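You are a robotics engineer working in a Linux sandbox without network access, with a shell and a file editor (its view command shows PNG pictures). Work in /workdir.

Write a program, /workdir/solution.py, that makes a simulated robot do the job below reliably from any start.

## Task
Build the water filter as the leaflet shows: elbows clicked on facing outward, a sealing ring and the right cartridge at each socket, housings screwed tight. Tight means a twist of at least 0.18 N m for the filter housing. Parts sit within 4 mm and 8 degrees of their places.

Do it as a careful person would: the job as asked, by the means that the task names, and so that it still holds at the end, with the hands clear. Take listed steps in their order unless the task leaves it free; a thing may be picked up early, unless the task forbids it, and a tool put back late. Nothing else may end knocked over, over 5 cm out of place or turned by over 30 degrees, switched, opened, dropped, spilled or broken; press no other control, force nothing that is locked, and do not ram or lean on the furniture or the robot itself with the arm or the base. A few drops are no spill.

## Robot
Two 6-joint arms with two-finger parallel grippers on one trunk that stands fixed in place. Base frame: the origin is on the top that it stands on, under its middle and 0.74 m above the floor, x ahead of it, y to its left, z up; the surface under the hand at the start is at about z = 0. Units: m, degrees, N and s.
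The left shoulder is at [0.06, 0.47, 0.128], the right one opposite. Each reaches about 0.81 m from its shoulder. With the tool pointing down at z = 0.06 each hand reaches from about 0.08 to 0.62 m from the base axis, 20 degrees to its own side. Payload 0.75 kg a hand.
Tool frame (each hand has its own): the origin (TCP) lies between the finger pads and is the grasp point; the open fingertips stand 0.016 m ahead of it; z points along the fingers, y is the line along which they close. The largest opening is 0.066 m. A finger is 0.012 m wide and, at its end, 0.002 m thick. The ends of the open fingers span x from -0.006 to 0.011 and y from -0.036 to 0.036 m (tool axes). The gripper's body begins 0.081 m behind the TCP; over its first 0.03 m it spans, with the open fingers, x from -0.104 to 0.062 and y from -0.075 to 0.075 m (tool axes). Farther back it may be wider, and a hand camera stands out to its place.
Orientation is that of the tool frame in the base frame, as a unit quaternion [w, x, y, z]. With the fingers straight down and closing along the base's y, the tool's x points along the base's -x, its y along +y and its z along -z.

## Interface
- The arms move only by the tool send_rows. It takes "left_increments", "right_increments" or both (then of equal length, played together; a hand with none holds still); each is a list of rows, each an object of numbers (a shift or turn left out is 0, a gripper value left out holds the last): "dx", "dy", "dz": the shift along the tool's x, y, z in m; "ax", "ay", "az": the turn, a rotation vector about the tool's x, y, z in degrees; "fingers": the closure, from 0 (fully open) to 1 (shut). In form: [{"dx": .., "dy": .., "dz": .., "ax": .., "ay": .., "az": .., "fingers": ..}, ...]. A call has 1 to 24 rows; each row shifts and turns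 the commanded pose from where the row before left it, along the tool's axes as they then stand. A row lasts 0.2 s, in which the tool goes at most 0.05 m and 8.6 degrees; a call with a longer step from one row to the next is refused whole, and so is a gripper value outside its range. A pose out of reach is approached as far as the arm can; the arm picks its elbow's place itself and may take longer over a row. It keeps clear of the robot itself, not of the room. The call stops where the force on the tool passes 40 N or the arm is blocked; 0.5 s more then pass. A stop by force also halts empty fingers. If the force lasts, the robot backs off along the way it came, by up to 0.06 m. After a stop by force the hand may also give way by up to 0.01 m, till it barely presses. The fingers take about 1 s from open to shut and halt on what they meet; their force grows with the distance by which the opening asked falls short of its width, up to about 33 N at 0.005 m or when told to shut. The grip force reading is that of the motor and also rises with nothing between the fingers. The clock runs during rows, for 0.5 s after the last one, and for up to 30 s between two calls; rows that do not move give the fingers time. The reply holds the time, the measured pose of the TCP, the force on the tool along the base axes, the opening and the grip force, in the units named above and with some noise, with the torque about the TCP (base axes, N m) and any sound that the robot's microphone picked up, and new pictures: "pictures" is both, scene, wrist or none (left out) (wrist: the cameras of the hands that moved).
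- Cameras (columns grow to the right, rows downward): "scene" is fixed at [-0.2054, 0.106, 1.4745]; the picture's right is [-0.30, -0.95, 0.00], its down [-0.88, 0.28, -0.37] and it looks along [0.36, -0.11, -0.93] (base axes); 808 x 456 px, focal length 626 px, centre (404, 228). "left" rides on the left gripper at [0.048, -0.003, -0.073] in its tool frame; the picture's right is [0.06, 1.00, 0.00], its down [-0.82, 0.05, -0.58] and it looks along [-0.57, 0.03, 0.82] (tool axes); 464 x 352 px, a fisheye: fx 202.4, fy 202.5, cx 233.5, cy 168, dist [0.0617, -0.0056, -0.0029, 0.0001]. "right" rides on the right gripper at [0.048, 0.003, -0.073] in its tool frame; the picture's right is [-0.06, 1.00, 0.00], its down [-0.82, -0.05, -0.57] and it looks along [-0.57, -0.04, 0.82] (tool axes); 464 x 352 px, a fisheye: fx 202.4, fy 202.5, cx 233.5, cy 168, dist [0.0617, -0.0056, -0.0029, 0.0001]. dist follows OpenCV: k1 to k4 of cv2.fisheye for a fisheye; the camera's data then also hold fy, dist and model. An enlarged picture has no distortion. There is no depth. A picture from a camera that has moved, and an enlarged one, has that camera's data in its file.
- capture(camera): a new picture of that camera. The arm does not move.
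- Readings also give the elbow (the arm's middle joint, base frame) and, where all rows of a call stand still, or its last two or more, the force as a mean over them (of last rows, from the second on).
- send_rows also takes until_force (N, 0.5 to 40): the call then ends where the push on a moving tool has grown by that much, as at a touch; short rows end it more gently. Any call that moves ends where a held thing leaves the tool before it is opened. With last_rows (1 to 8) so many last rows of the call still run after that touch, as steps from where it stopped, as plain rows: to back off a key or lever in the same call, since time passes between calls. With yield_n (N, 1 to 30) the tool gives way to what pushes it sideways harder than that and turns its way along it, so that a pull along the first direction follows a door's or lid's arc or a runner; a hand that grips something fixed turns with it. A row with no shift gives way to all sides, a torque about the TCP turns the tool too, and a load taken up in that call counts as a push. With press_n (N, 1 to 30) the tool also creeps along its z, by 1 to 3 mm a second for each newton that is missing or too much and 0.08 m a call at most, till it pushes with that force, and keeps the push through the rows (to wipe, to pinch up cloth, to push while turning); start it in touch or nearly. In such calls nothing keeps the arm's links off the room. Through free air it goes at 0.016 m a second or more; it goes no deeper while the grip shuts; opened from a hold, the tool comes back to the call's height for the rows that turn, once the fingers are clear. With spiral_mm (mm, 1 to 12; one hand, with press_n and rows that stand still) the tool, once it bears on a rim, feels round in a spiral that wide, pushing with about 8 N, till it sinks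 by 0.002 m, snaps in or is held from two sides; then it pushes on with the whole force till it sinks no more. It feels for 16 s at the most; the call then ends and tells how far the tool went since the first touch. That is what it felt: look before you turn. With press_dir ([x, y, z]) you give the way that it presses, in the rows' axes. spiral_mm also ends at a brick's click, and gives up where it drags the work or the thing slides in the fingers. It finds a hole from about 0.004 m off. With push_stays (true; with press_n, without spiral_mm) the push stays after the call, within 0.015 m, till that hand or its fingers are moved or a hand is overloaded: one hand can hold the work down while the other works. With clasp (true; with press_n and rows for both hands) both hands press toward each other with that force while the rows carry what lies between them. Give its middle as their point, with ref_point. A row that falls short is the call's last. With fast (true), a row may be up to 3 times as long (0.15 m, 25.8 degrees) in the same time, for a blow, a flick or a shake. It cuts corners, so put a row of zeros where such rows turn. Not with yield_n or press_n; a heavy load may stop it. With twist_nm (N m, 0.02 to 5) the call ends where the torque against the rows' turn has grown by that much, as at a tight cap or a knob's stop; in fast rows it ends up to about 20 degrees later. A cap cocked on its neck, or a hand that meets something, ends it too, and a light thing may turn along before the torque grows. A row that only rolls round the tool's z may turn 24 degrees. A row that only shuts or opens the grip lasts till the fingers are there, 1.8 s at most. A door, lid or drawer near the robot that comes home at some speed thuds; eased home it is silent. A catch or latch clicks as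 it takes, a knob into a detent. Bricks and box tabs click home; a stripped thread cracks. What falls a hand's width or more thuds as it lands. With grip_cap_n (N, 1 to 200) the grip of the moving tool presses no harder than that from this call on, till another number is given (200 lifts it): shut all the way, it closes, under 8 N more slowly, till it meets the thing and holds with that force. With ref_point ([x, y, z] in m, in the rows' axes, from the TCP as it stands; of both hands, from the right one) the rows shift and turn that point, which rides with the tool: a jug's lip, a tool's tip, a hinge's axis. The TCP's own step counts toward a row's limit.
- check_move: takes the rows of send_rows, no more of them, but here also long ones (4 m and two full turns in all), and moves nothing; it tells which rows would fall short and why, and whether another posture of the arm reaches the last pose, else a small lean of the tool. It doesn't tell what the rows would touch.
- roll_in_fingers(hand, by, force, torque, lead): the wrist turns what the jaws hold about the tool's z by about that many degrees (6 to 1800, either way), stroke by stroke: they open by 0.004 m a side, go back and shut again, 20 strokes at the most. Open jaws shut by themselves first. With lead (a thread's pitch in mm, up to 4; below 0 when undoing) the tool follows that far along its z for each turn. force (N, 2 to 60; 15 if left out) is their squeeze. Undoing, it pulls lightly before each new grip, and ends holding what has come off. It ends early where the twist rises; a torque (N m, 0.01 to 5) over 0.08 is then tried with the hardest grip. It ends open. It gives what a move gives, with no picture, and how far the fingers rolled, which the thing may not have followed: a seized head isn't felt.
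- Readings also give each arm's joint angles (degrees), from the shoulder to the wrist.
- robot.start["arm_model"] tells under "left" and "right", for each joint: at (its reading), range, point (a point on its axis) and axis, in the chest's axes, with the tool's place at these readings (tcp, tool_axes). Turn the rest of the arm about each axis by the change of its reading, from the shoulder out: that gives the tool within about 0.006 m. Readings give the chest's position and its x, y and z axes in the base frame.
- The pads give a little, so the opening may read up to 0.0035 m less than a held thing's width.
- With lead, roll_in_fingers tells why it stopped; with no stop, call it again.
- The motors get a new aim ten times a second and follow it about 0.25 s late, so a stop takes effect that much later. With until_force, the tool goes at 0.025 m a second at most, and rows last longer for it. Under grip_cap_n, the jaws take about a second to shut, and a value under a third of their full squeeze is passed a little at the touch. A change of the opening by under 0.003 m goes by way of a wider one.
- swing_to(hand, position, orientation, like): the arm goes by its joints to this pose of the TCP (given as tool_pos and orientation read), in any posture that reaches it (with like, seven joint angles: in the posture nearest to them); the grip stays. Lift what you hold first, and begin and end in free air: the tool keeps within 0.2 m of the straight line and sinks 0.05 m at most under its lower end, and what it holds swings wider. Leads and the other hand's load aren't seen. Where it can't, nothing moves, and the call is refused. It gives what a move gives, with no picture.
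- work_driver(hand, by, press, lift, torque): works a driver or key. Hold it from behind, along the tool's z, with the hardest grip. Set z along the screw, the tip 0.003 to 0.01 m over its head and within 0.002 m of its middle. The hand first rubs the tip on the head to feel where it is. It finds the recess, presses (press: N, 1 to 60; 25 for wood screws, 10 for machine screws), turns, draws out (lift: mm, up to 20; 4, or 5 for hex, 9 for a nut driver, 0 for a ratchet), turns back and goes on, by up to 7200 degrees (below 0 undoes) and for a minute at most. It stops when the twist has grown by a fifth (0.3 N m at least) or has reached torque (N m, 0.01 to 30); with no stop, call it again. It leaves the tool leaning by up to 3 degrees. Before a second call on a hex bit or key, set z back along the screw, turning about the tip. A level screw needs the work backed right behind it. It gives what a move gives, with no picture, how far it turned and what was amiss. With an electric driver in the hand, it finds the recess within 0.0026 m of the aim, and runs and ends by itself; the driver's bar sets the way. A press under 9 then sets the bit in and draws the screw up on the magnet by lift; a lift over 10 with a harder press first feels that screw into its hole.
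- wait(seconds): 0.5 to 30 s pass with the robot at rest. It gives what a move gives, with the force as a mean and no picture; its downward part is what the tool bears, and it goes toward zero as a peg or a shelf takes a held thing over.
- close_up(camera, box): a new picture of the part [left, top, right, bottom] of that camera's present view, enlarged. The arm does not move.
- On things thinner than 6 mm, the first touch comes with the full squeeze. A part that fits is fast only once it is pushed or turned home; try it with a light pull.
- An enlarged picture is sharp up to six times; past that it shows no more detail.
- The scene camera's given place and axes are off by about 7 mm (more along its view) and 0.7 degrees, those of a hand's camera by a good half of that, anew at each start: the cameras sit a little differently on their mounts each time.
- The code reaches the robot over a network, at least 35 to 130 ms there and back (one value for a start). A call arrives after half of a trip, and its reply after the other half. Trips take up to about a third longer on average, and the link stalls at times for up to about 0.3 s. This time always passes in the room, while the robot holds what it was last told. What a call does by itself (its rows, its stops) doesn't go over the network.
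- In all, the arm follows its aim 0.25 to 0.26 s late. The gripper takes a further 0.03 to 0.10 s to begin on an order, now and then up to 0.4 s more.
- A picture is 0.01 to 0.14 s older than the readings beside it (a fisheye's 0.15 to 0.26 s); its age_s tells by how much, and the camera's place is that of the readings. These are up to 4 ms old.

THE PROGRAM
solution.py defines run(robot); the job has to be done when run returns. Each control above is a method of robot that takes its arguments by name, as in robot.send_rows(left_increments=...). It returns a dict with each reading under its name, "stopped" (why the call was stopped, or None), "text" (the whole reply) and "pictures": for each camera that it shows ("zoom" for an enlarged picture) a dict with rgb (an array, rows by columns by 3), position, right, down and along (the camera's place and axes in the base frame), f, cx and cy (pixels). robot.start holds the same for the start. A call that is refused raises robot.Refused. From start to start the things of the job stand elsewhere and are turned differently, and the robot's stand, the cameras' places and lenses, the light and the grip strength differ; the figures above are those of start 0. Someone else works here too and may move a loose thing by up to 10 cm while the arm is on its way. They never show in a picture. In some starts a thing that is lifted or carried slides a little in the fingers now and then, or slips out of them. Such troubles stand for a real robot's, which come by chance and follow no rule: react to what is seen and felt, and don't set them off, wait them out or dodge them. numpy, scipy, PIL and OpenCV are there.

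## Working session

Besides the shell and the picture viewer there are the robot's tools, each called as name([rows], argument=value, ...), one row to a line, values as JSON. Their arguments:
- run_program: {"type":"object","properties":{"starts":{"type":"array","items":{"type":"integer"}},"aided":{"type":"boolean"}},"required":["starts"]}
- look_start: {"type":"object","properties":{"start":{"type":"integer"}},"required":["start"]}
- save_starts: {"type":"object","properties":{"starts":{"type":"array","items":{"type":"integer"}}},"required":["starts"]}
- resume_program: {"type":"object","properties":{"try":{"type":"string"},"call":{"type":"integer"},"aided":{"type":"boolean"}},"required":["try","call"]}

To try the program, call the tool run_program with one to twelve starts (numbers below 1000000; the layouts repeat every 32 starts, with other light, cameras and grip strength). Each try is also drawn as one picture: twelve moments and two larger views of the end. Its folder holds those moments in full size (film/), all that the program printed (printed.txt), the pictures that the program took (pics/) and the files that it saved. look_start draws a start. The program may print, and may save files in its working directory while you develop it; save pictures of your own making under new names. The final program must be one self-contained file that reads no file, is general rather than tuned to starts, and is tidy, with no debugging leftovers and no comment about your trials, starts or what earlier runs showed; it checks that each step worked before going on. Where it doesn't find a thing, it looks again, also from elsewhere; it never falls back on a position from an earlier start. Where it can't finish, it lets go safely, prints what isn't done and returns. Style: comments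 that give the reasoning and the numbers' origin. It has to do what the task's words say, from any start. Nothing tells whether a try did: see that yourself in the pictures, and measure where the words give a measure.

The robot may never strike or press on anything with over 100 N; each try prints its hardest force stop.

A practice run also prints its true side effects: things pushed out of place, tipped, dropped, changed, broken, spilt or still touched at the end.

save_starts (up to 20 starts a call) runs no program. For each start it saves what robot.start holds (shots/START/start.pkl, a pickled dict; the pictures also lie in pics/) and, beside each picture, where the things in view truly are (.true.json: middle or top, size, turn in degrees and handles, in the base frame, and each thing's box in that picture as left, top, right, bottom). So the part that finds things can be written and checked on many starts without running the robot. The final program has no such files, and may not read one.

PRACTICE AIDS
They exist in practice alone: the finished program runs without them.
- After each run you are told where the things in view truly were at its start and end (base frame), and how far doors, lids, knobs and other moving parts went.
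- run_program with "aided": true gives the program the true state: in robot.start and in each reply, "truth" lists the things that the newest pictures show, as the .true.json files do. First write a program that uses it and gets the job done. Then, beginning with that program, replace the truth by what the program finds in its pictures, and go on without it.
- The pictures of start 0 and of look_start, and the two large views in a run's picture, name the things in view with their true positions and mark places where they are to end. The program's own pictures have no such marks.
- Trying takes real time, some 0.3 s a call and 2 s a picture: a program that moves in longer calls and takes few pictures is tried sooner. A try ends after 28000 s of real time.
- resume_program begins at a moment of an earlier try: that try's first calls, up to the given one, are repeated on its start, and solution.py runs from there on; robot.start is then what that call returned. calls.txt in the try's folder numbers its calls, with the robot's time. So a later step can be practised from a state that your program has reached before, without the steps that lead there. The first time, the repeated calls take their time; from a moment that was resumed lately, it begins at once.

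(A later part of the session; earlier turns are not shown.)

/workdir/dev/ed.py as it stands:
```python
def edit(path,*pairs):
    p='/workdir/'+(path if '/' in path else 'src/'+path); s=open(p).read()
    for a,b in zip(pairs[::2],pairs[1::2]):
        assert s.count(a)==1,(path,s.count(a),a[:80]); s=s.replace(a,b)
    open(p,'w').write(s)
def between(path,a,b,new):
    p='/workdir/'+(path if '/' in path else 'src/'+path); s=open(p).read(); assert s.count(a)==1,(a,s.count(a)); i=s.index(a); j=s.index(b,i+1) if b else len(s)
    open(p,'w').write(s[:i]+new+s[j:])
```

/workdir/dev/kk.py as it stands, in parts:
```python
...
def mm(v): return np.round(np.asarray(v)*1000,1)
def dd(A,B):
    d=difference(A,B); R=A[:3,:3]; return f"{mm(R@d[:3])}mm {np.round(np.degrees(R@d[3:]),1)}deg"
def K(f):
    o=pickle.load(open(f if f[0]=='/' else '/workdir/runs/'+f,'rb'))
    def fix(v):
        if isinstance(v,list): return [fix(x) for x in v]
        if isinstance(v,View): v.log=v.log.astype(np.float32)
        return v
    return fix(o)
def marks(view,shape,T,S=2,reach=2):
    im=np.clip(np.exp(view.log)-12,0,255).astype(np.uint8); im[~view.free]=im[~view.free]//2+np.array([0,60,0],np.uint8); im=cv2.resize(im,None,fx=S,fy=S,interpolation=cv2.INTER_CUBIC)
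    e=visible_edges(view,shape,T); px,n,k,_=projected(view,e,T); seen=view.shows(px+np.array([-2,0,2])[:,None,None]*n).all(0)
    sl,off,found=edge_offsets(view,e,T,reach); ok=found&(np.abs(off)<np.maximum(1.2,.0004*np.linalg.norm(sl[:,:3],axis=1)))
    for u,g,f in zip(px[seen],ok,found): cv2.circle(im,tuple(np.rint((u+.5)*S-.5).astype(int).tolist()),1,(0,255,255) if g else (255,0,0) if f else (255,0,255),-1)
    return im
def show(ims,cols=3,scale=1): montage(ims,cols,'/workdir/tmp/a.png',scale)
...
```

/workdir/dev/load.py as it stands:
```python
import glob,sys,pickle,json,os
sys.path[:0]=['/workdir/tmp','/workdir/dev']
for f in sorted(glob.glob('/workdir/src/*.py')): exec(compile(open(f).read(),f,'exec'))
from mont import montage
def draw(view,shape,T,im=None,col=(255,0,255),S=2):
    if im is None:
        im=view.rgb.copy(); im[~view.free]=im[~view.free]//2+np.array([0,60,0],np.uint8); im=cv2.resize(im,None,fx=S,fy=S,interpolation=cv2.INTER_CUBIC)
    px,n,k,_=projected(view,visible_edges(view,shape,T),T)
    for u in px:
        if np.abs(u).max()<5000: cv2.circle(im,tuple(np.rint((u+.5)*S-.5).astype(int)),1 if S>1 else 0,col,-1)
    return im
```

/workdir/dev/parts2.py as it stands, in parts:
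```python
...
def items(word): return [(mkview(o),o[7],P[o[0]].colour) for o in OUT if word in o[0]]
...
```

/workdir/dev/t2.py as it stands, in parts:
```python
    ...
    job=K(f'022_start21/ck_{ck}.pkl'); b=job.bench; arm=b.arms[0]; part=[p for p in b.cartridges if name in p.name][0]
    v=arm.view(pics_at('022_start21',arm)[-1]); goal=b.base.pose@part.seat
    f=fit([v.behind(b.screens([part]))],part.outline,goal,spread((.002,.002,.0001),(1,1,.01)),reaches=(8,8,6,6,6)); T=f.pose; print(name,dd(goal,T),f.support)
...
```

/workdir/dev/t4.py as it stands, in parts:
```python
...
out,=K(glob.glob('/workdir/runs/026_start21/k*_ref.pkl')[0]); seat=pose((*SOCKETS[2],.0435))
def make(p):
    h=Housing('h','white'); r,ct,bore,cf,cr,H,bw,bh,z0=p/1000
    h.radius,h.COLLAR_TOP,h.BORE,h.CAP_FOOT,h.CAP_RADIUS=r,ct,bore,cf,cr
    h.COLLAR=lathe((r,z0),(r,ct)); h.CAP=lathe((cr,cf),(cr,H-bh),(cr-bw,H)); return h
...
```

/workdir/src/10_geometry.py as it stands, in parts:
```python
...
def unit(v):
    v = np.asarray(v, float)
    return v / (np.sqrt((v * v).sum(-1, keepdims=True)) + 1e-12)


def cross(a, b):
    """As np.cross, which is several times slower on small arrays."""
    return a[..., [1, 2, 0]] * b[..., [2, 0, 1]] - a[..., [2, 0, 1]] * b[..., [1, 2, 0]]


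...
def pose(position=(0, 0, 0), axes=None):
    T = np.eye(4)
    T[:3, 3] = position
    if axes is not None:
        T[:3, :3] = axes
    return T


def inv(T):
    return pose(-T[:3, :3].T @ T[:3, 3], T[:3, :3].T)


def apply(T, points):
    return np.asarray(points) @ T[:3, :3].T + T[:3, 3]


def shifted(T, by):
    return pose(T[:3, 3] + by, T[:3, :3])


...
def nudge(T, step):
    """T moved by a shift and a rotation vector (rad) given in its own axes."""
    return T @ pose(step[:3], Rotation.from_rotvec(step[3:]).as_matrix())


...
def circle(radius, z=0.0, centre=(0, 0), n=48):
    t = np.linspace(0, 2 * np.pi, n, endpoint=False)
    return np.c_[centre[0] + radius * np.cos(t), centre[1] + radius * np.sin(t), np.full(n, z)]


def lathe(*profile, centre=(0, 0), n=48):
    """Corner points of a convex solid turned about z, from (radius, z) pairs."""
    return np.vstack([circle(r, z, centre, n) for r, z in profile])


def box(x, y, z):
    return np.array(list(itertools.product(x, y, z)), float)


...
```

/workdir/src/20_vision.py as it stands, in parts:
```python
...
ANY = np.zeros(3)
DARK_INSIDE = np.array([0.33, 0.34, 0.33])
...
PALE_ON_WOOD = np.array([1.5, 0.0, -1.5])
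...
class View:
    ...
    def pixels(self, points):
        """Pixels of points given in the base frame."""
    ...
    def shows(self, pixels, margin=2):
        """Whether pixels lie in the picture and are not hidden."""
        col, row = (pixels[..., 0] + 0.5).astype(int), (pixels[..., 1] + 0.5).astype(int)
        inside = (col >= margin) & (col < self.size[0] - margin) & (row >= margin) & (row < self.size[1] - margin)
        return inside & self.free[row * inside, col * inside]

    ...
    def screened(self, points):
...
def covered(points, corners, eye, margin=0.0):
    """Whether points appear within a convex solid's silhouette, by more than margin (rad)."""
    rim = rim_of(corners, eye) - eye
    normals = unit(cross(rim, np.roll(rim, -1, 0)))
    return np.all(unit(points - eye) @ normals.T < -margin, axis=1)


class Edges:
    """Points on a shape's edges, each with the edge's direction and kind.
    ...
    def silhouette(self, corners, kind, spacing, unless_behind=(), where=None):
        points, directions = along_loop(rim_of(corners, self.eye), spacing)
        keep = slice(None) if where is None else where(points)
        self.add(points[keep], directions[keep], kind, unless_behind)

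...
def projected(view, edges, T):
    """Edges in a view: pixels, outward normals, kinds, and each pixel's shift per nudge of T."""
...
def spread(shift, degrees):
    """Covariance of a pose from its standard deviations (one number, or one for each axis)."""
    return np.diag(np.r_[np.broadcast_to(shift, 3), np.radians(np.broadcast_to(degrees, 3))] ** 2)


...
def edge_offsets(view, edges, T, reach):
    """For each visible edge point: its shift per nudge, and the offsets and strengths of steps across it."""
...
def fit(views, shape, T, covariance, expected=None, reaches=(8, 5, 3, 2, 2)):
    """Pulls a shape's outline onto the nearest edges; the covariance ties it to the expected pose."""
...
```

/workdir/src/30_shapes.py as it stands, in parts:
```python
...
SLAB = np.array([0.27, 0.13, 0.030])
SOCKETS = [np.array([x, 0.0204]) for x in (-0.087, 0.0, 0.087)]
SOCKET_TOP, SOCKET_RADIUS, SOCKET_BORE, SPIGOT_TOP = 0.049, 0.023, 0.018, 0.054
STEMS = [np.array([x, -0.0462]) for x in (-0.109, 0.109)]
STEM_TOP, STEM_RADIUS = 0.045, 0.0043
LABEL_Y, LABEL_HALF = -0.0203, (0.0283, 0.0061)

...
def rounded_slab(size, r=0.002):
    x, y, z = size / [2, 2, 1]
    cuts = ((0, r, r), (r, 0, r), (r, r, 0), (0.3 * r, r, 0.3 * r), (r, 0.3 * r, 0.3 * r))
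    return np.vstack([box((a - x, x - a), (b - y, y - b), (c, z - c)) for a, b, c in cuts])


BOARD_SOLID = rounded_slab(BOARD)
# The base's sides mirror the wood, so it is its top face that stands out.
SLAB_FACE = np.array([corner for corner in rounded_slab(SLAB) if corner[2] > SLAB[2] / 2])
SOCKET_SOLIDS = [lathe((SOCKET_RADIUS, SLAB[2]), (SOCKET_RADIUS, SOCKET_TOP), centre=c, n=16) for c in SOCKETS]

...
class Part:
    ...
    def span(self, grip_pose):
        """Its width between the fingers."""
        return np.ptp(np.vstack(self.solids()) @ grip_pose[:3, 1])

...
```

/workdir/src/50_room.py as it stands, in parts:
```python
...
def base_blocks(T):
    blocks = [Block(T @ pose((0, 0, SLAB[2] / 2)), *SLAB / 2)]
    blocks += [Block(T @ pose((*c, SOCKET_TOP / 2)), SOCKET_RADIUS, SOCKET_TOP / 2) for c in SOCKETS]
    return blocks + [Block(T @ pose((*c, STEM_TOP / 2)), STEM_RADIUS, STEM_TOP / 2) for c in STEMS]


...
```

```bash
cd /workdir/dev; grep ">>" ../runs/027_start15/spy.txt | cut -c1-200 | head -120; cat > t5.py <<'E'
from kk import *
out,=K(glob.glob('/workdir/runs/027_start15/k*_ref.pkl')[0]); ims=[]
for v,B,w in out:
    f=fit([v],base_outline,B,spread(.01,3)); print(dd(B,f.pose),round(f.support,2),mm(apply(inv(B),v.eye)),v.size)
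    ims.append(marks(v,base_outline,f.pose,3))
show(ims[:8:2],2,.62)
E
python3 t5.py
```

```text
>> 76 base sup 0.95 n238 [-0.5 -0.5  0.8]mm [-0.2  0.3  0.1]deg local [-0.7 -0.3  0.8]mm [-0.2  0.3  0.1]deg
>> 81 base sup 1.00 n314 [-0.5 -0.1 -0.2]mm [ 0.  -0.  -0.1]deg local [-0.2  0.  -0.2]mm [ 0.  -0.  -0.1]deg
>> 86 base sup 0.98 n228 [ 0.8  0.6 -0. ]mm [ 0.1 -0.2  0.1]deg local [ 1.2  0.2 -0. ]mm [ 0.1 -0.2  0. ]deg
>> 91 base sup 0.98 n315 [ 0.6 -0.3  0.5]mm [-0.  -0.1 -0. ]deg local [ 0.4 -0.1  0.5]mm [-0.  -0.1 -0. ]deg
>> 96 base sup 1.00 n275 [-0.5 -0.5  0.4]mm [-0.1  0.1  0.1]deg local [-0.4 -0.6  0.4]mm [-0.1  0.1  0. ]deg
>> 101 base sup 0.94 n247 [-0.2  0.5  1.2]mm [-0.  -0.1 -0. ]deg local [0.2 0.2 1.2]mm [-0.  -0.1 -0.1]deg
>> 106 base sup 0.95 n248 [-0.4 -0.5 -0.1]mm [-0.1  0.1  0.1]deg local [-0.5 -0.4 -0.1]mm [-0.1  0.1 -0. ]deg
>> 112 base sup 0.97 n315 [1.5 0.1 0.1]mm [ 0.   0.1 -0.4]deg local [ 0.4 -0.5  0.1]mm [ 0.   0.1 -0.2]deg
>> 118 base sup 0.99 n266 [-0.   0.4  0.2]mm [ 0.  -0.   0.1]deg local [0.4 0.1 0.2]mm [ 0. -0. -0.]deg
>> 124 base sup 1.00 n318 [-1.3 -2.1  0.2]mm [-0.1  0.1 -0.2]deg local [-0.5 -1.   0.2]mm [-0.1  0.1 -0.1]deg
>> 130 base sup 0.97 n311 [0.9 0.1 0.3]mm [-0.  -0.2 -0. ]deg local [0.9 0.  0.3]mm [-0.  -0.2 -0. ]deg
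>> 135 base sup 0.96 n288 [0.9 0.  0.1]mm [ 0.   0.  -0.1]deg local [ 0.8 -0.2  0.1]mm [ 0.   0.  -0.1]deg
>> 141 base sup 0.96 n315 [-0.8 -0.4 -0.1]mm [-0.   0.   0.1]deg local [-0.5 -0.1 -0.1]mm [-0.  0.  0.]deg
>> 147 base sup 0.97 n290 [-0.3  1.   0.4]mm [ 0.1 -0.1  0.2]deg local [-0.3  0.6  0.4]mm [ 0.1 -0.1  0.1]deg
>> 149 END t=210.3 real=72 cpu=4
[-0.4  1.2  0.6]mm [ 0.1  0.1 -0. ]deg 0.89 [-86.4 184.   96.8] [464 464]
[1.2 2.3 2.8]mm [ 0.1 -1.1  0.7]deg 0.94 [121.1 178.  274.3] [464 464]
[-0.3  0.6  0.3]mm [ 0.6 -0.2  0.7]deg 0.97 [ 71.  298.  138.4] [464 464]
[-0.2  0.3  0.9]mm [ 0.5  0.2 -0.1]deg 0.94 [-46.   93.4 265.3] [464 464]
[-0.4  0.3  0.9]mm [ 0.4  0.3 -0.2]deg 0.94 [-75.  251.9 229. ] [464 464]
[0.1 0.1 0.5]mm [ 0.1 -0.1  0.2]deg 0.91 [ 46.6 169.3 148.4] [464 464]
[0.1 0.  0.4]mm [ 0.2  0.3 -0.5]deg 0.94 [-131.9  279.1  135.2] [464 464]
[0.1 0.2 0. ]mm [0.6 0.3 0. ]deg 0.95 [-253.3   21.   118.8] [464 464]
[-0.6 -1.3  0.4]mm [-0.7 -0.8 -0.5]deg 0.94 [ -22.8 -263.9  217.6] [464 464]
[0.2 0.3 1.3]mm [ 0.4 -0.5 -0. ]deg 0.97 [  6.6  50.5 289. ] [464 464]
[-0.6 -1.4  1.4]mm [-0.7 -0.2  0. ]deg 0.99 [-142.6 -101.4  308.2] [464 464]
[ 0.  -1.5  0.3]mm [-0.7 -0.4  0.3]deg 0.81 [-178.1 -251.5  138.8] [464 464]
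[-0.1 -0.1  0.3]mm [ 0.8 -0.1  0.1]deg 0.9 [-154.5   72.6  303.2] [464 464]
[-1.6 -2.6  1.3]mm [-1.   0.1  0.2]deg 0.95 [-203.5 -108.6  159.1] [464 464]
```

View /workdir/tmp/a.png

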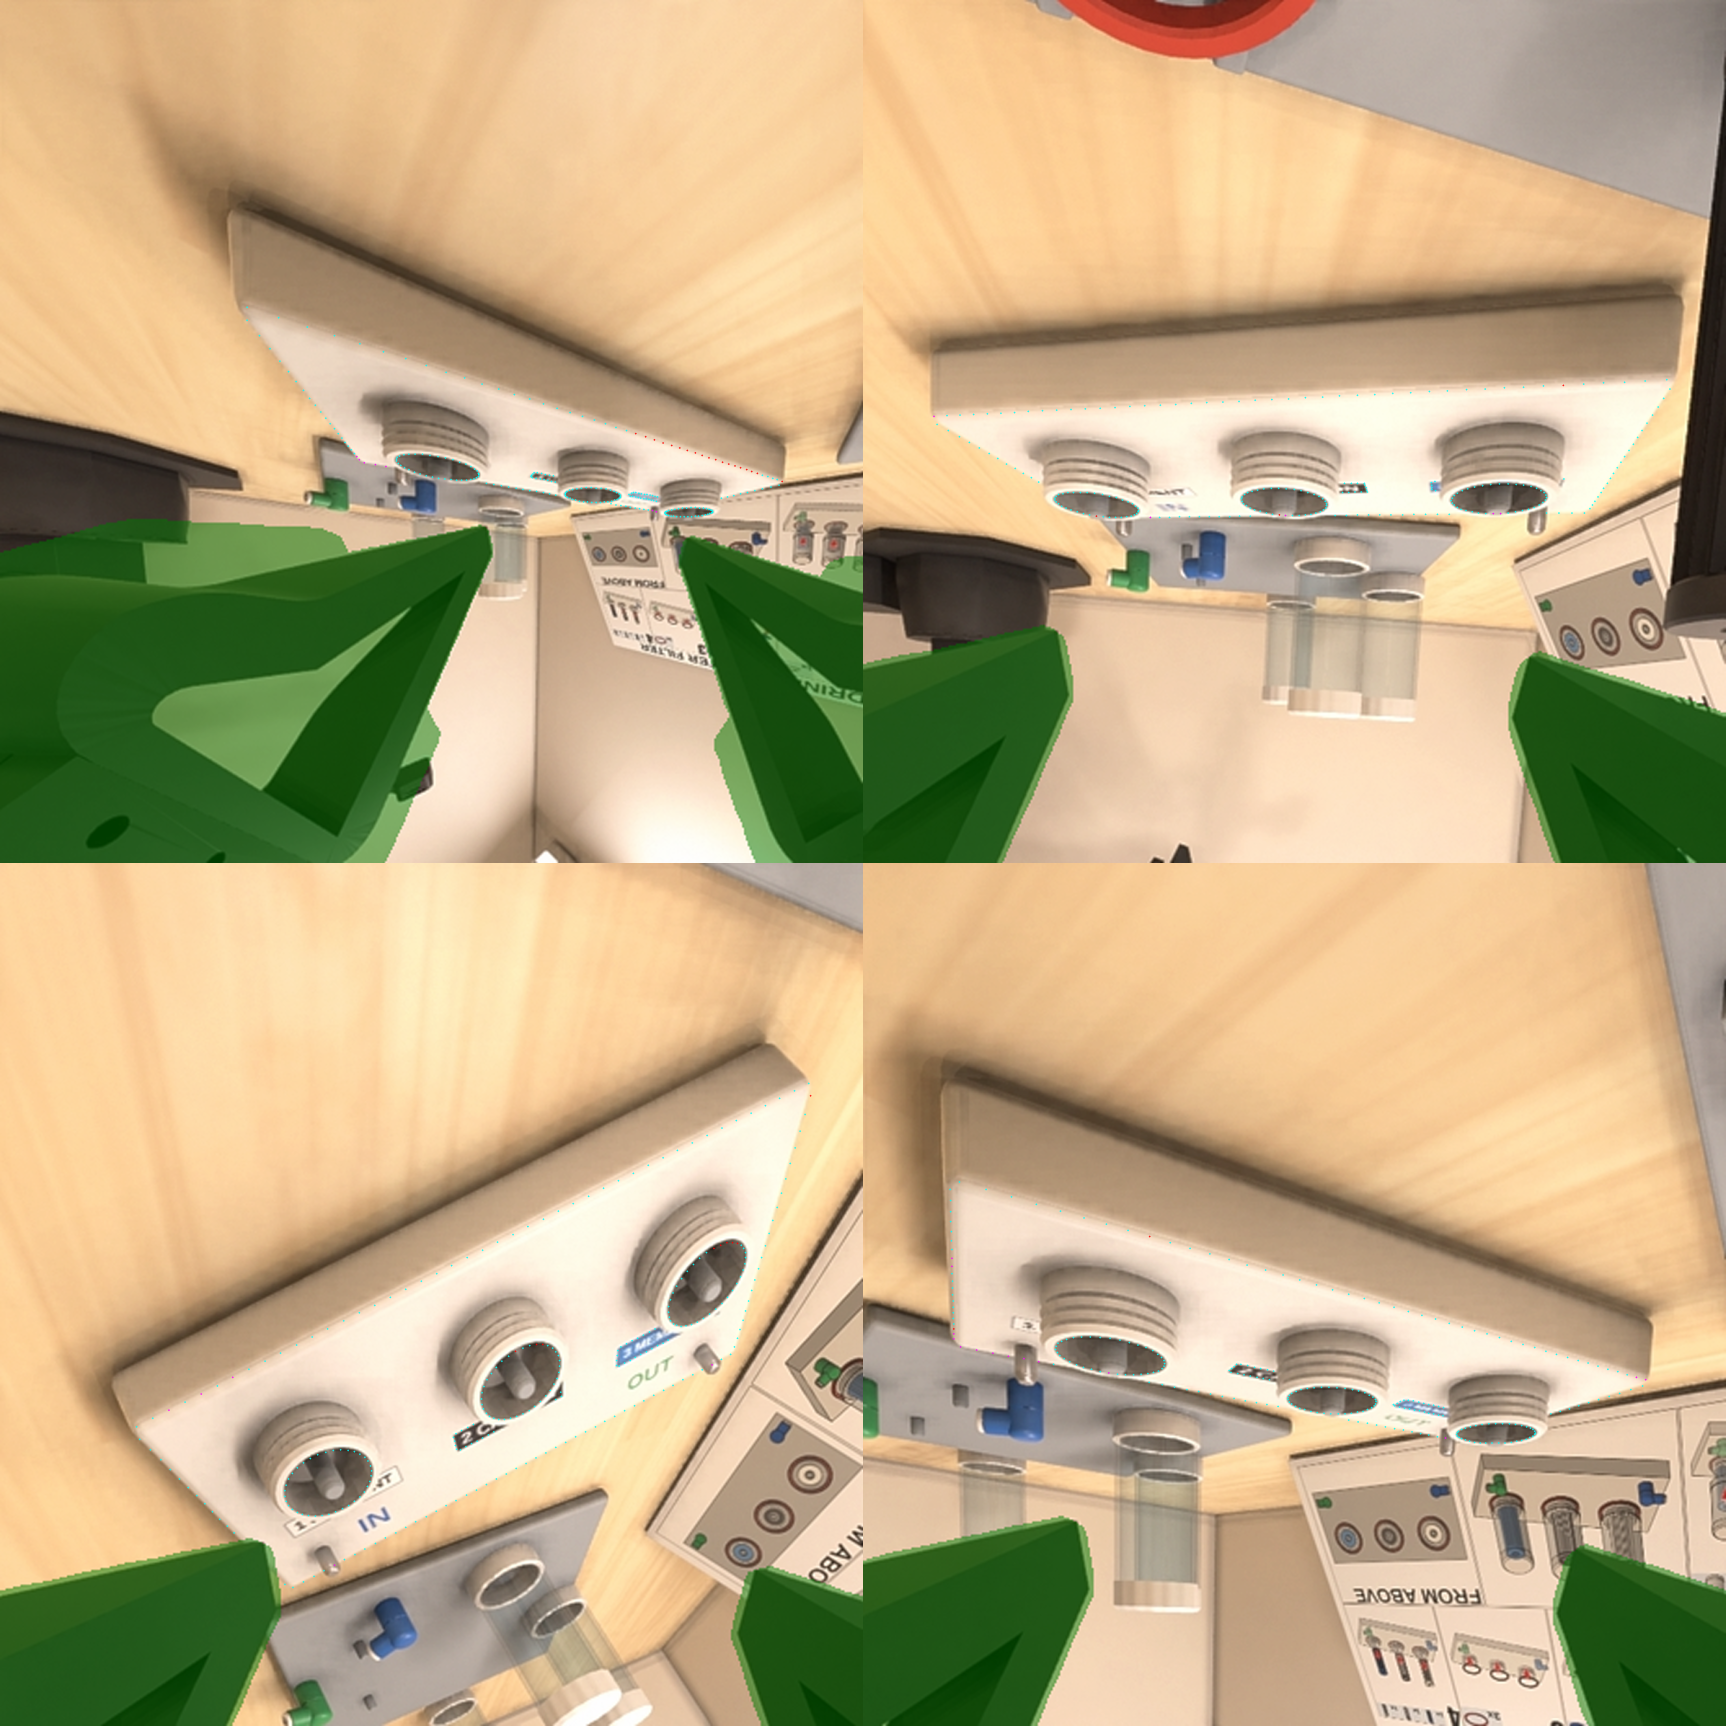

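```bash
cd /workdir/dev; cat > t5.py <<'E'
from kk import *
from scipy.optimize import least_squares
out,=K(glob.glob('/workdir/runs/027_start15/k*_ref.pkl')[0])
views=[(v,B) for v,B,w in out]+[(w,B) for v,B,w in out]; N=len(out)
names='sx sy top bore lx ly lw lh a b c'.split()
p0=np.array([87,20.4,49,18,87,-20.3,28.3,6.1,134.3,64.3,29.3])
def model(p):
    sx,sy,top,bore,lx,ly,lw,lh,a,b,c=p/1000; P=[];D=[];Kd=[]
    def loop(corners,n,kind):
        for k in range(4):
            A,Bq=corners[k],corners[(k+1)%4]; t=np.linspace(.06,.94,n[k%2])[:,None]; P.append(A+t*(Bq-A)); D.append(np.tile(unit(Bq-A),(len(t),1))); Kd.append(np.tile(kind,(len(t),1)))
    sq=lambda x,y,w,h,z:np.array([[x-w,y-h,z],[x+w,y-h,z],[x+w,y+h,z],[x-w,y+h,z]])
    loop(sq(0,0,a,b,c),(44,22),PALE_ON_WOOD)
    for x in (-sx,0,sx):
        q=circle(bore,top,(x,sy),40); P.append(q); D.append(cross(Z,unit(q-[x,sy,top]))); Kd.append(np.tile(DARK_INSIDE,(40,1)))
    for x in (0,lx): loop(sq(x,ly,lw,lh,.030),(18,4),DARK_INSIDE)
    return np.vstack(P),np.vstack(D),np.vstack(Kd)
import sys
fix=dict(kv.split('=') for kv in sys.argv[1:]); w=np.ones(11)/5
for k,val in fix.items(): p0[names.index(k)]=float(val); w[names.index(k)]=1000
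x=np.r_[p0,np.zeros(6*N)]
def poses(x): return [nudge(B,x[11+6*(i%N):17+6*(i%N)]/1000) for i,(v,B) in enumerate(views)]
for reach in (4,3,3,2,2):
    P,D,Kd=model(x[:11]); obs=[]
    for (v,B),T in zip(views,poses(x)):
        eye=apply(inv(T),v.eye); vis=~v.screened(apply(T,P))
        for s in SOCKET_SOLIDS: vis&=~covered(P,s,eye,-.004)|(P[:,2]>.04)
        idx=np.flatnonzero(vis); ed=[P[idx],D[idx],Kd[idx]]; px,n,k,_=projected(v,ed,T); seen=v.shows(px+np.array([-2,0,2])[:,None,None]*n).all(0)
        sl,off,found=edge_offsets(v,ed,T,reach); obs.append((idx[seen][found],(px[seen]+off[:,None]*n[seen])[found],n[seen][found]))
    def parts(x):
        P=model(x[:11])[0]; return [((v.pixels(apply(T,P[i]))-t)*n).sum(1) for (v,B),T,(i,t,n) in zip(views,poses(x),obs)]
    def res(x): return np.r_[np.concatenate(parts(x)),(x[:11]-p0)*w,x[11:]/20]
    x=least_squares(res,x,loss='soft_l1',f_scale=.4,max_nfev=6).x
print(dict(zip(names,np.round(x[:11],2).tolist())))
r=parts(x); I=np.concatenate([o[0] for o in obs]); R=np.concatenate(r); Z_=np.concatenate([np.full(len(a),k<N) for k,a in enumerate(r)])
near=np.concatenate([(cross(D[i],Z)*(apply(inv(T),v.eye)-P[i])).sum(1)>0 for (v,B),T,(i,t,n) in zip(views,poses(x),obs)])
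for lab,m in (('slab',I<132),('bore',(I>=132)&(I<252)),('label',I>=252)):
    for z in (1,0):
        print(lab,'zoom' if z else 'wide',[f'{np.median(R[m&(Z_==z)&(near==k)]):.2f}+-{1.5*np.median(np.abs(R[m&(Z_==z)&(near==k)])):.2f}' for k in (1,0)])
for (v,B),T in list(zip(views,poses(x)))[:N]: print(dd(B,T),mm(apply(inv(B),v.eye)))
E
python3 t5.py sx=85.5; python3 t5.py a=134.3 | head -7
```

```text
{'sx': 85.5, 'sy': 20.08, 'top': 48.45, 'bore': 17.85, 'lx': 85.32, 'ly': -19.93, 'lw': 27.99, 'lh': 5.97, 'a': 133.12, 'b': 64.06, 'c': 28.09}
slab zoom ['0.06+-0.68', '-0.03+-0.29']
slab wide ['-0.34+-0.65', '0.06+-0.24']
bore zoom ['-0.02+-0.34', '-0.08+-0.39']
bore wide ['0.30+-0.47', '0.38+-0.57']
label zoom ['0.11+-0.34', '-0.07+-0.22']
label wide ['-0.15+-0.31', '-0.06+-0.28']
[-2.4  3.5  2. ]mm [-0.2 -0.2  0.7]deg [-86.4 184.   96.8]
[1.7 5.  6.1]mm [ 0.2 -0.7  0.5]deg [121.1 178.  274.3]
[-0.9  5.1  2.4]mm [ 0.2 -0.2  0.4]deg [ 71.  298.  138.4]
[-1.1  1.2  4.2]mm [ 0.1  0.  -0.1]deg [-46.   93.4 265.3]
[-2.5  3.4  4.1]mm [-0.1  0.1 -0.1]deg [-75.  251.9 229. ]
[-0.2  3.   2.8]mm [-0.2 -0.1 -0.1]deg [ 46.6 169.3 148.4]
[-3.2  3.3  2.3]mm [-0.1  0.1 -0.2]deg [-131.9  279.1  135.2]
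[-2.9 -0.7  1.5]mm [0. 0. 0.]deg [-253.3   21.   118.8]
[ 0.6 -5.2  3.6]mm [-0.4 -0.6 -0.4]deg [ -22.8 -263.9  217.6]
[-0.1  1.1  5. ]mm [ 0.7 -0.4  0. ]deg [  6.6  50.5 289. ]
[-2.1 -3.6  6.1]mm [-0.7 -0.2 -0. ]deg [-142.6 -101.4  308.2]
[-0.9 -6.   2.1]mm [-0.7 -0.5 -0.4]deg [-178.1 -251.5  138.8]
[-2.7  0.2  4.9]mm [ 0.5 -0.1  0.1]deg [-154.5   72.6  303.2]
[-3.9 -5.1  3.6]mm [-0.8  0.1  0.1]deg [-203.5 -108.6  159.1]
{'sx': 86.27, 'sy': 20.25, 'top': 48.62, 'bore': 18.01, 'lx': 86.07, 'ly': -20.13, 'lw': 28.24, 'lh': 6.03, 'a': 134.3, 'b': 64.65, 'c': 28.08}
slab zoom ['0.04+-0.68', '-0.03+-0.28']
slab wide ['-0.32+-0.67', '0.06+-0.24']
bore zoom ['-0.02+-0.35', '-0.08+-0.38']
bore wide ['0.30+-0.47', '0.38+-0.56']
label zoom ['0.11+-0.35', '-0.07+-0.22']
label wide ['-0.15+-0.30', '-0.05+-0.29']
```

```bash
cd /workdir/dev; cat >> t5.py <<'E'
Ts=poses(x)[:N]; ims=[]
def stem_outline(r,top):
    def f(eye):
        e=Edges(eye); e.silhouette(lathe((r,.031),(r,top-.0015),(r-.0015,top),n=24),ANY,.001,where=lambda p:p[:,2]>.033); return e
    return f
for c in ((-.1075,-.0455),(.1075,-.0455)):
    vs=[]
    for (v,B),T in zip(views,Ts):
        u=copy.copy(v); u.pose=inv(T)@v.pose; u.screens=base_blocks(np.eye(4))[1:4]; vs.append(u)
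    for r,top in ((.004,.045),(.0043,.045),(.004,.044),(.004,.046)):
        f=fit(vs,stem_outline(r,top),pose((*c,0)),spread((.002,.002,.0001),.01),reaches=(3,2,2,1.5)); print(r,top,mm(f.pose[:3,3]),round(f.support,2))
    for u in vs:
        px=u.pixels(np.array([[*c,.04]]))[0]
        if u.shows(px[None],25)[0]:
            im=marks(u,stem_outline(.004,.045),f.pose,8); a=(px*8).astype(int); ims.append(im[a[1]-150:a[1]+150,a[0]-150:a[0]+150])
show(ims[:24],6,.8)
E
python3 t5.py sx=85.5 | tail -8
```

```text
0.004 0.045 [-107.3  -45.6   -0. ] 0.59
0.0043 0.045 [-107.5  -45.8   -0. ] 0.6
0.004 0.044 [-107.4  -45.7    0. ] 0.68
0.004 0.046 [-107.4  -45.7   -0. ] 0.55
0.004 0.045 [107.4 -45.4  -0. ] 0.71
0.0043 0.045 [107.3 -45.4  -0. ] 0.71
0.004 0.044 [107.5 -45.5  -0. ] 0.84
0.004 0.046 [107.4 -45.4  -0. ] 0.66
```

View /workdir/tmp/a.png

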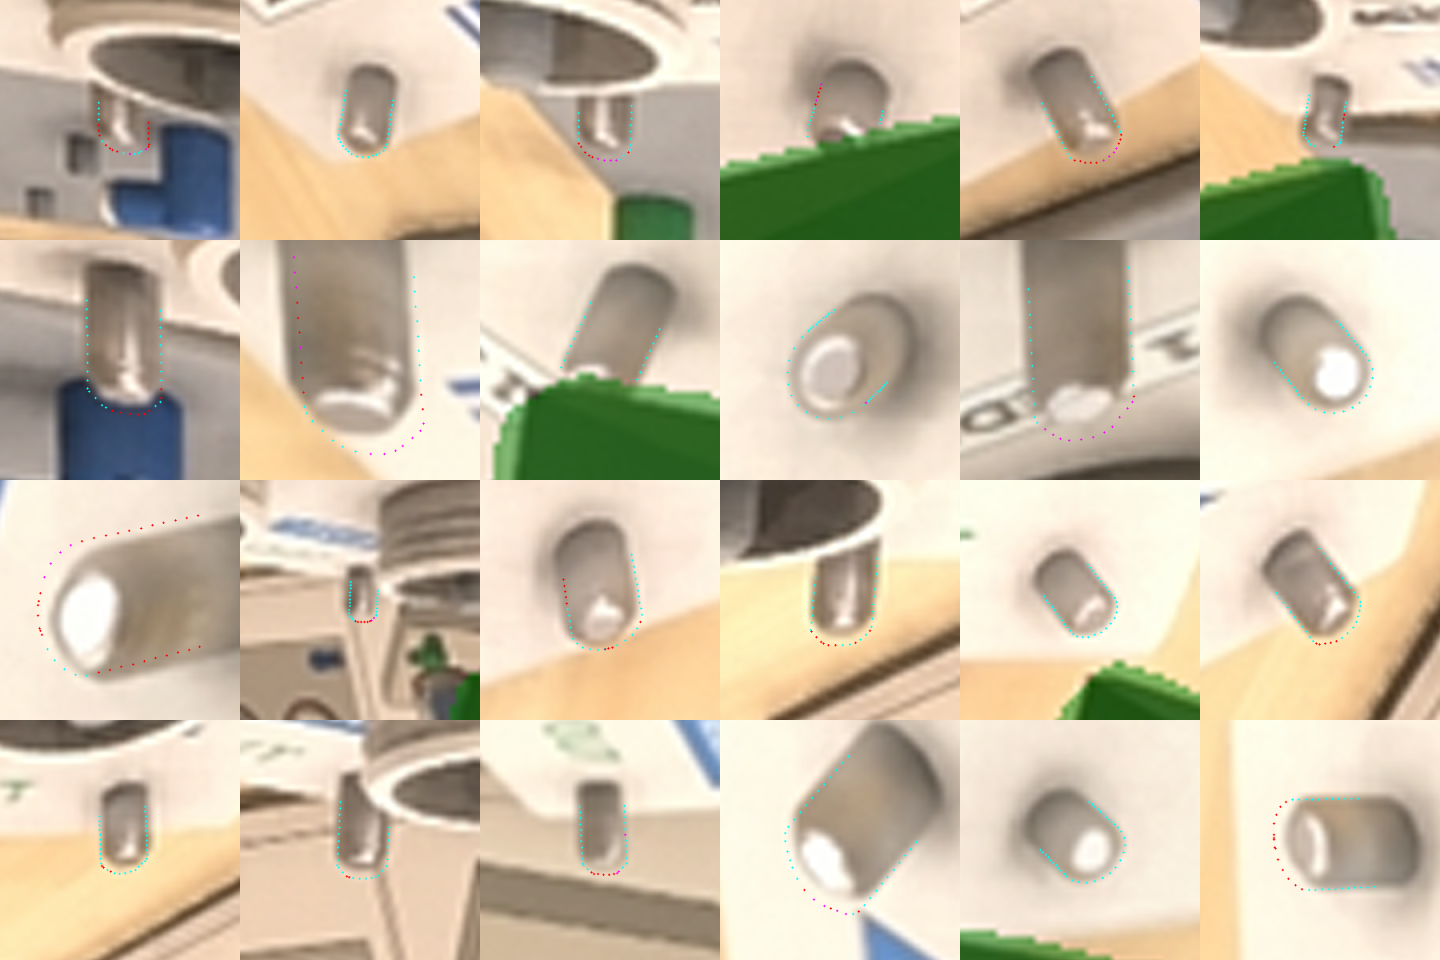

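```bash
cd /workdir/dev; cat > e.py <<'E'
from ed import *
edit('30_shapes.py','np.array([x, 0.0204]) for x in (-0.087, 0.0, 0.087)','np.array([x, 0.02]) for x in (-0.0855, 0.0, 0.0855)',
'0.049, 0.023, 0.018, 0.054','0.0485, 0.023, 0.0178, 0.054',
'np.array([x, -0.0462]) for x in (-0.109, 0.109)','np.array([x, -0.0455]) for x in (-0.1075, 0.1075)',
'STEM_TOP, STEM_RADIUS = 0.045, 0.0043','STEM_TOP, STEM_RADIUS = 0.044, 0.0042',
'-0.0203, (0.0283, 0.0061)','-0.02, (0.028, 0.006)',
'''# The base's sides mirror the wood, so it is its top face that stands out.
SLAB_FACE = np.array([corner for corner in rounded_slab(SLAB) if corner[2] > SLAB[2] / 2])
''','''# The base's sides mirror the wood, so it is its top face that stands out, up to the middle of its rounded edges.
SLAB_FACE = box((-0.1332, 0.1332), (-0.064, 0.064), (0.028,))
''')
E
python3 e.py
python3 - <<'E'
s=open('t4.py').read()
s=s.replace("def make(p):","""fixB=lambda v,B: shifted(B,(v.eye-apply(B,[0,0,.03]))*(1-85.5/86.85))
out=[(v,fixB(v,B)) for v,B in out]
def make(p):""")
open('t4.py','w').write(s)
s=open('t2.py').read()
s=s.replace("goal=b.base.pose@part.seat","part.seat[:2,3]=min(SOCKETS,key=lambda c:abs(c[0]-part.seat[0,3])); b.calibration.state[b.calibration.span['left']][20]+=0; B=b.base.pose; B=shifted(B,(v.eye-apply(B,[0,0,.03]))*(1-85.5/86.85)); goal=B@part.seat")
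open('t2.py','w').write(s)
E
python3 t4.py; python3 t2.py
```

```text
[ 27.49  14.66  23.74 105.34  27.32 124.05   2.88   2.89  -0.32  -0.31  -0.16  -0.06   0.  ]
[ 27.48  14.71  23.75 105.32  27.36 123.95   2.85   2.99  -0.29  -0.35  -0.25  -0.05   0.02]
[ 27.57  14.73  23.76 105.37  27.39 124.2    3.24   3.35  -0.15  -0.3   -0.13  -0.02   0.  ]
[ 27.59  14.77  23.76 105.33  27.41 124.23   3.23   3.39  -0.04  -0.32  -0.1   -0.01   0.  ]
[ 27.59  14.78  23.76 105.32  27.41 124.22   3.2    3.37  -0.03  -0.32  -0.09  -0.01   0.  ]
[[-0.1  0.8  0.6]
 [-0.5  0.4 -0.2]
 [-0.3 -0.2  0.2]
 [-0.6  0.1  0.1]
 [ 0.2  0.  -0.1]
 [ 0.5 -0.5  0.1]
 [ 0.1  0.1  0.2]
 [-0.2 -0.6 -0.5]
 [ 0.2  0.  -0.1]
 [ 0.3 -0.2 -0.6]]
[-0.4  0.7  0.7]mm [-0.1 -0.2  0. ]deg 0.89 [-25.8 153.2 113.6]
[-0.7  0.  -0.2]mm [-0.1 -0.1 -0. ]deg 0.81 [-62.7 -17.3 260.5]
[-0.6 -0.2  0.2]mm [ 0.1  0.1 -0. ]deg 0.87 [-163.3   90.5  166.4]
[-0.9 -0.   0.2]mm [-0.  -0.1 -0. ]deg 0.91 [ 58.2  93.9 238.9]
[-0.1  0.   0.1]mm [ 0.  -0.1 -0. ]deg 0.85 [-53.   96.6 241.8]
[ 0.4 -0.6  0.1]mm [ 0.2 -0.1  0. ]deg 0.95 [   8.3 -213.5  124.5]
[-0.4 -0.2  0.3]mm [-0.1  0.1  0. ]deg 0.84 [-162.1    8.4  209.3]
[-0.6 -0.5 -0.2]mm [ 0.2  0.2 -0. ]deg 0.83 [ 37.2 -37.7 220.7]
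[-0.1 -0.1 -0.1]mm [-0.1  0.1  0. ]deg 0.93 [-139.4 -137.2  171.8]
[-0.1 -0.1 -0.9]mm [ 0.   0.4 -0. ]deg 0.83 [-64.8 -92.4 246.1]
membrane [-0.4 -0.3 -0. ]mm [-0.5 -0.1 -0. ]deg 0.773972602739726
cap [14.93 15.   15.1  15.2  15.29]
bore [5.18 5.72 5.81 6.11 6.56]
body [15.37 15.4  15.42 15.43 15.53]
carbon [-0.8 -0.3  0. ]mm [-0.3  0.5  0. ]deg 0.7959183673469388
cap [14.85 14.98 15.13 15.29 15.86]
bore [5.47 5.82 5.94 6.13 6.55]
body [15.36 15.39 15.41 15.44 15.48]
sediment [ 1.5 -0.5 -0. ]mm [-0.2 -0.7  0. ]deg 0.9383561643835616
cap [15.24 15.84 15.9  15.94 15.98]
bore [5.4  5.5  5.63 5.77 5.83]
body [15.27 15.31 15.37 15.4  15.7 ]
ring [ 0.4  0.8 -0.1]mm [0. 0. 0.]deg 0.6646341463414634
out [28.54 28.61 28.66 28.72 28.77]
ring [-0.  -0.5 -0.1]mm [ 0. -0.  0.]deg 0.6303030303030303
out [28.51 28.57 28.65 28.7  28.76]
ring [ 1.   0.1 -0.1]mm [-0.  0.  0.]deg 0.6402439024390244
out [28.5  28.55 28.61 28.68 28.75]
```

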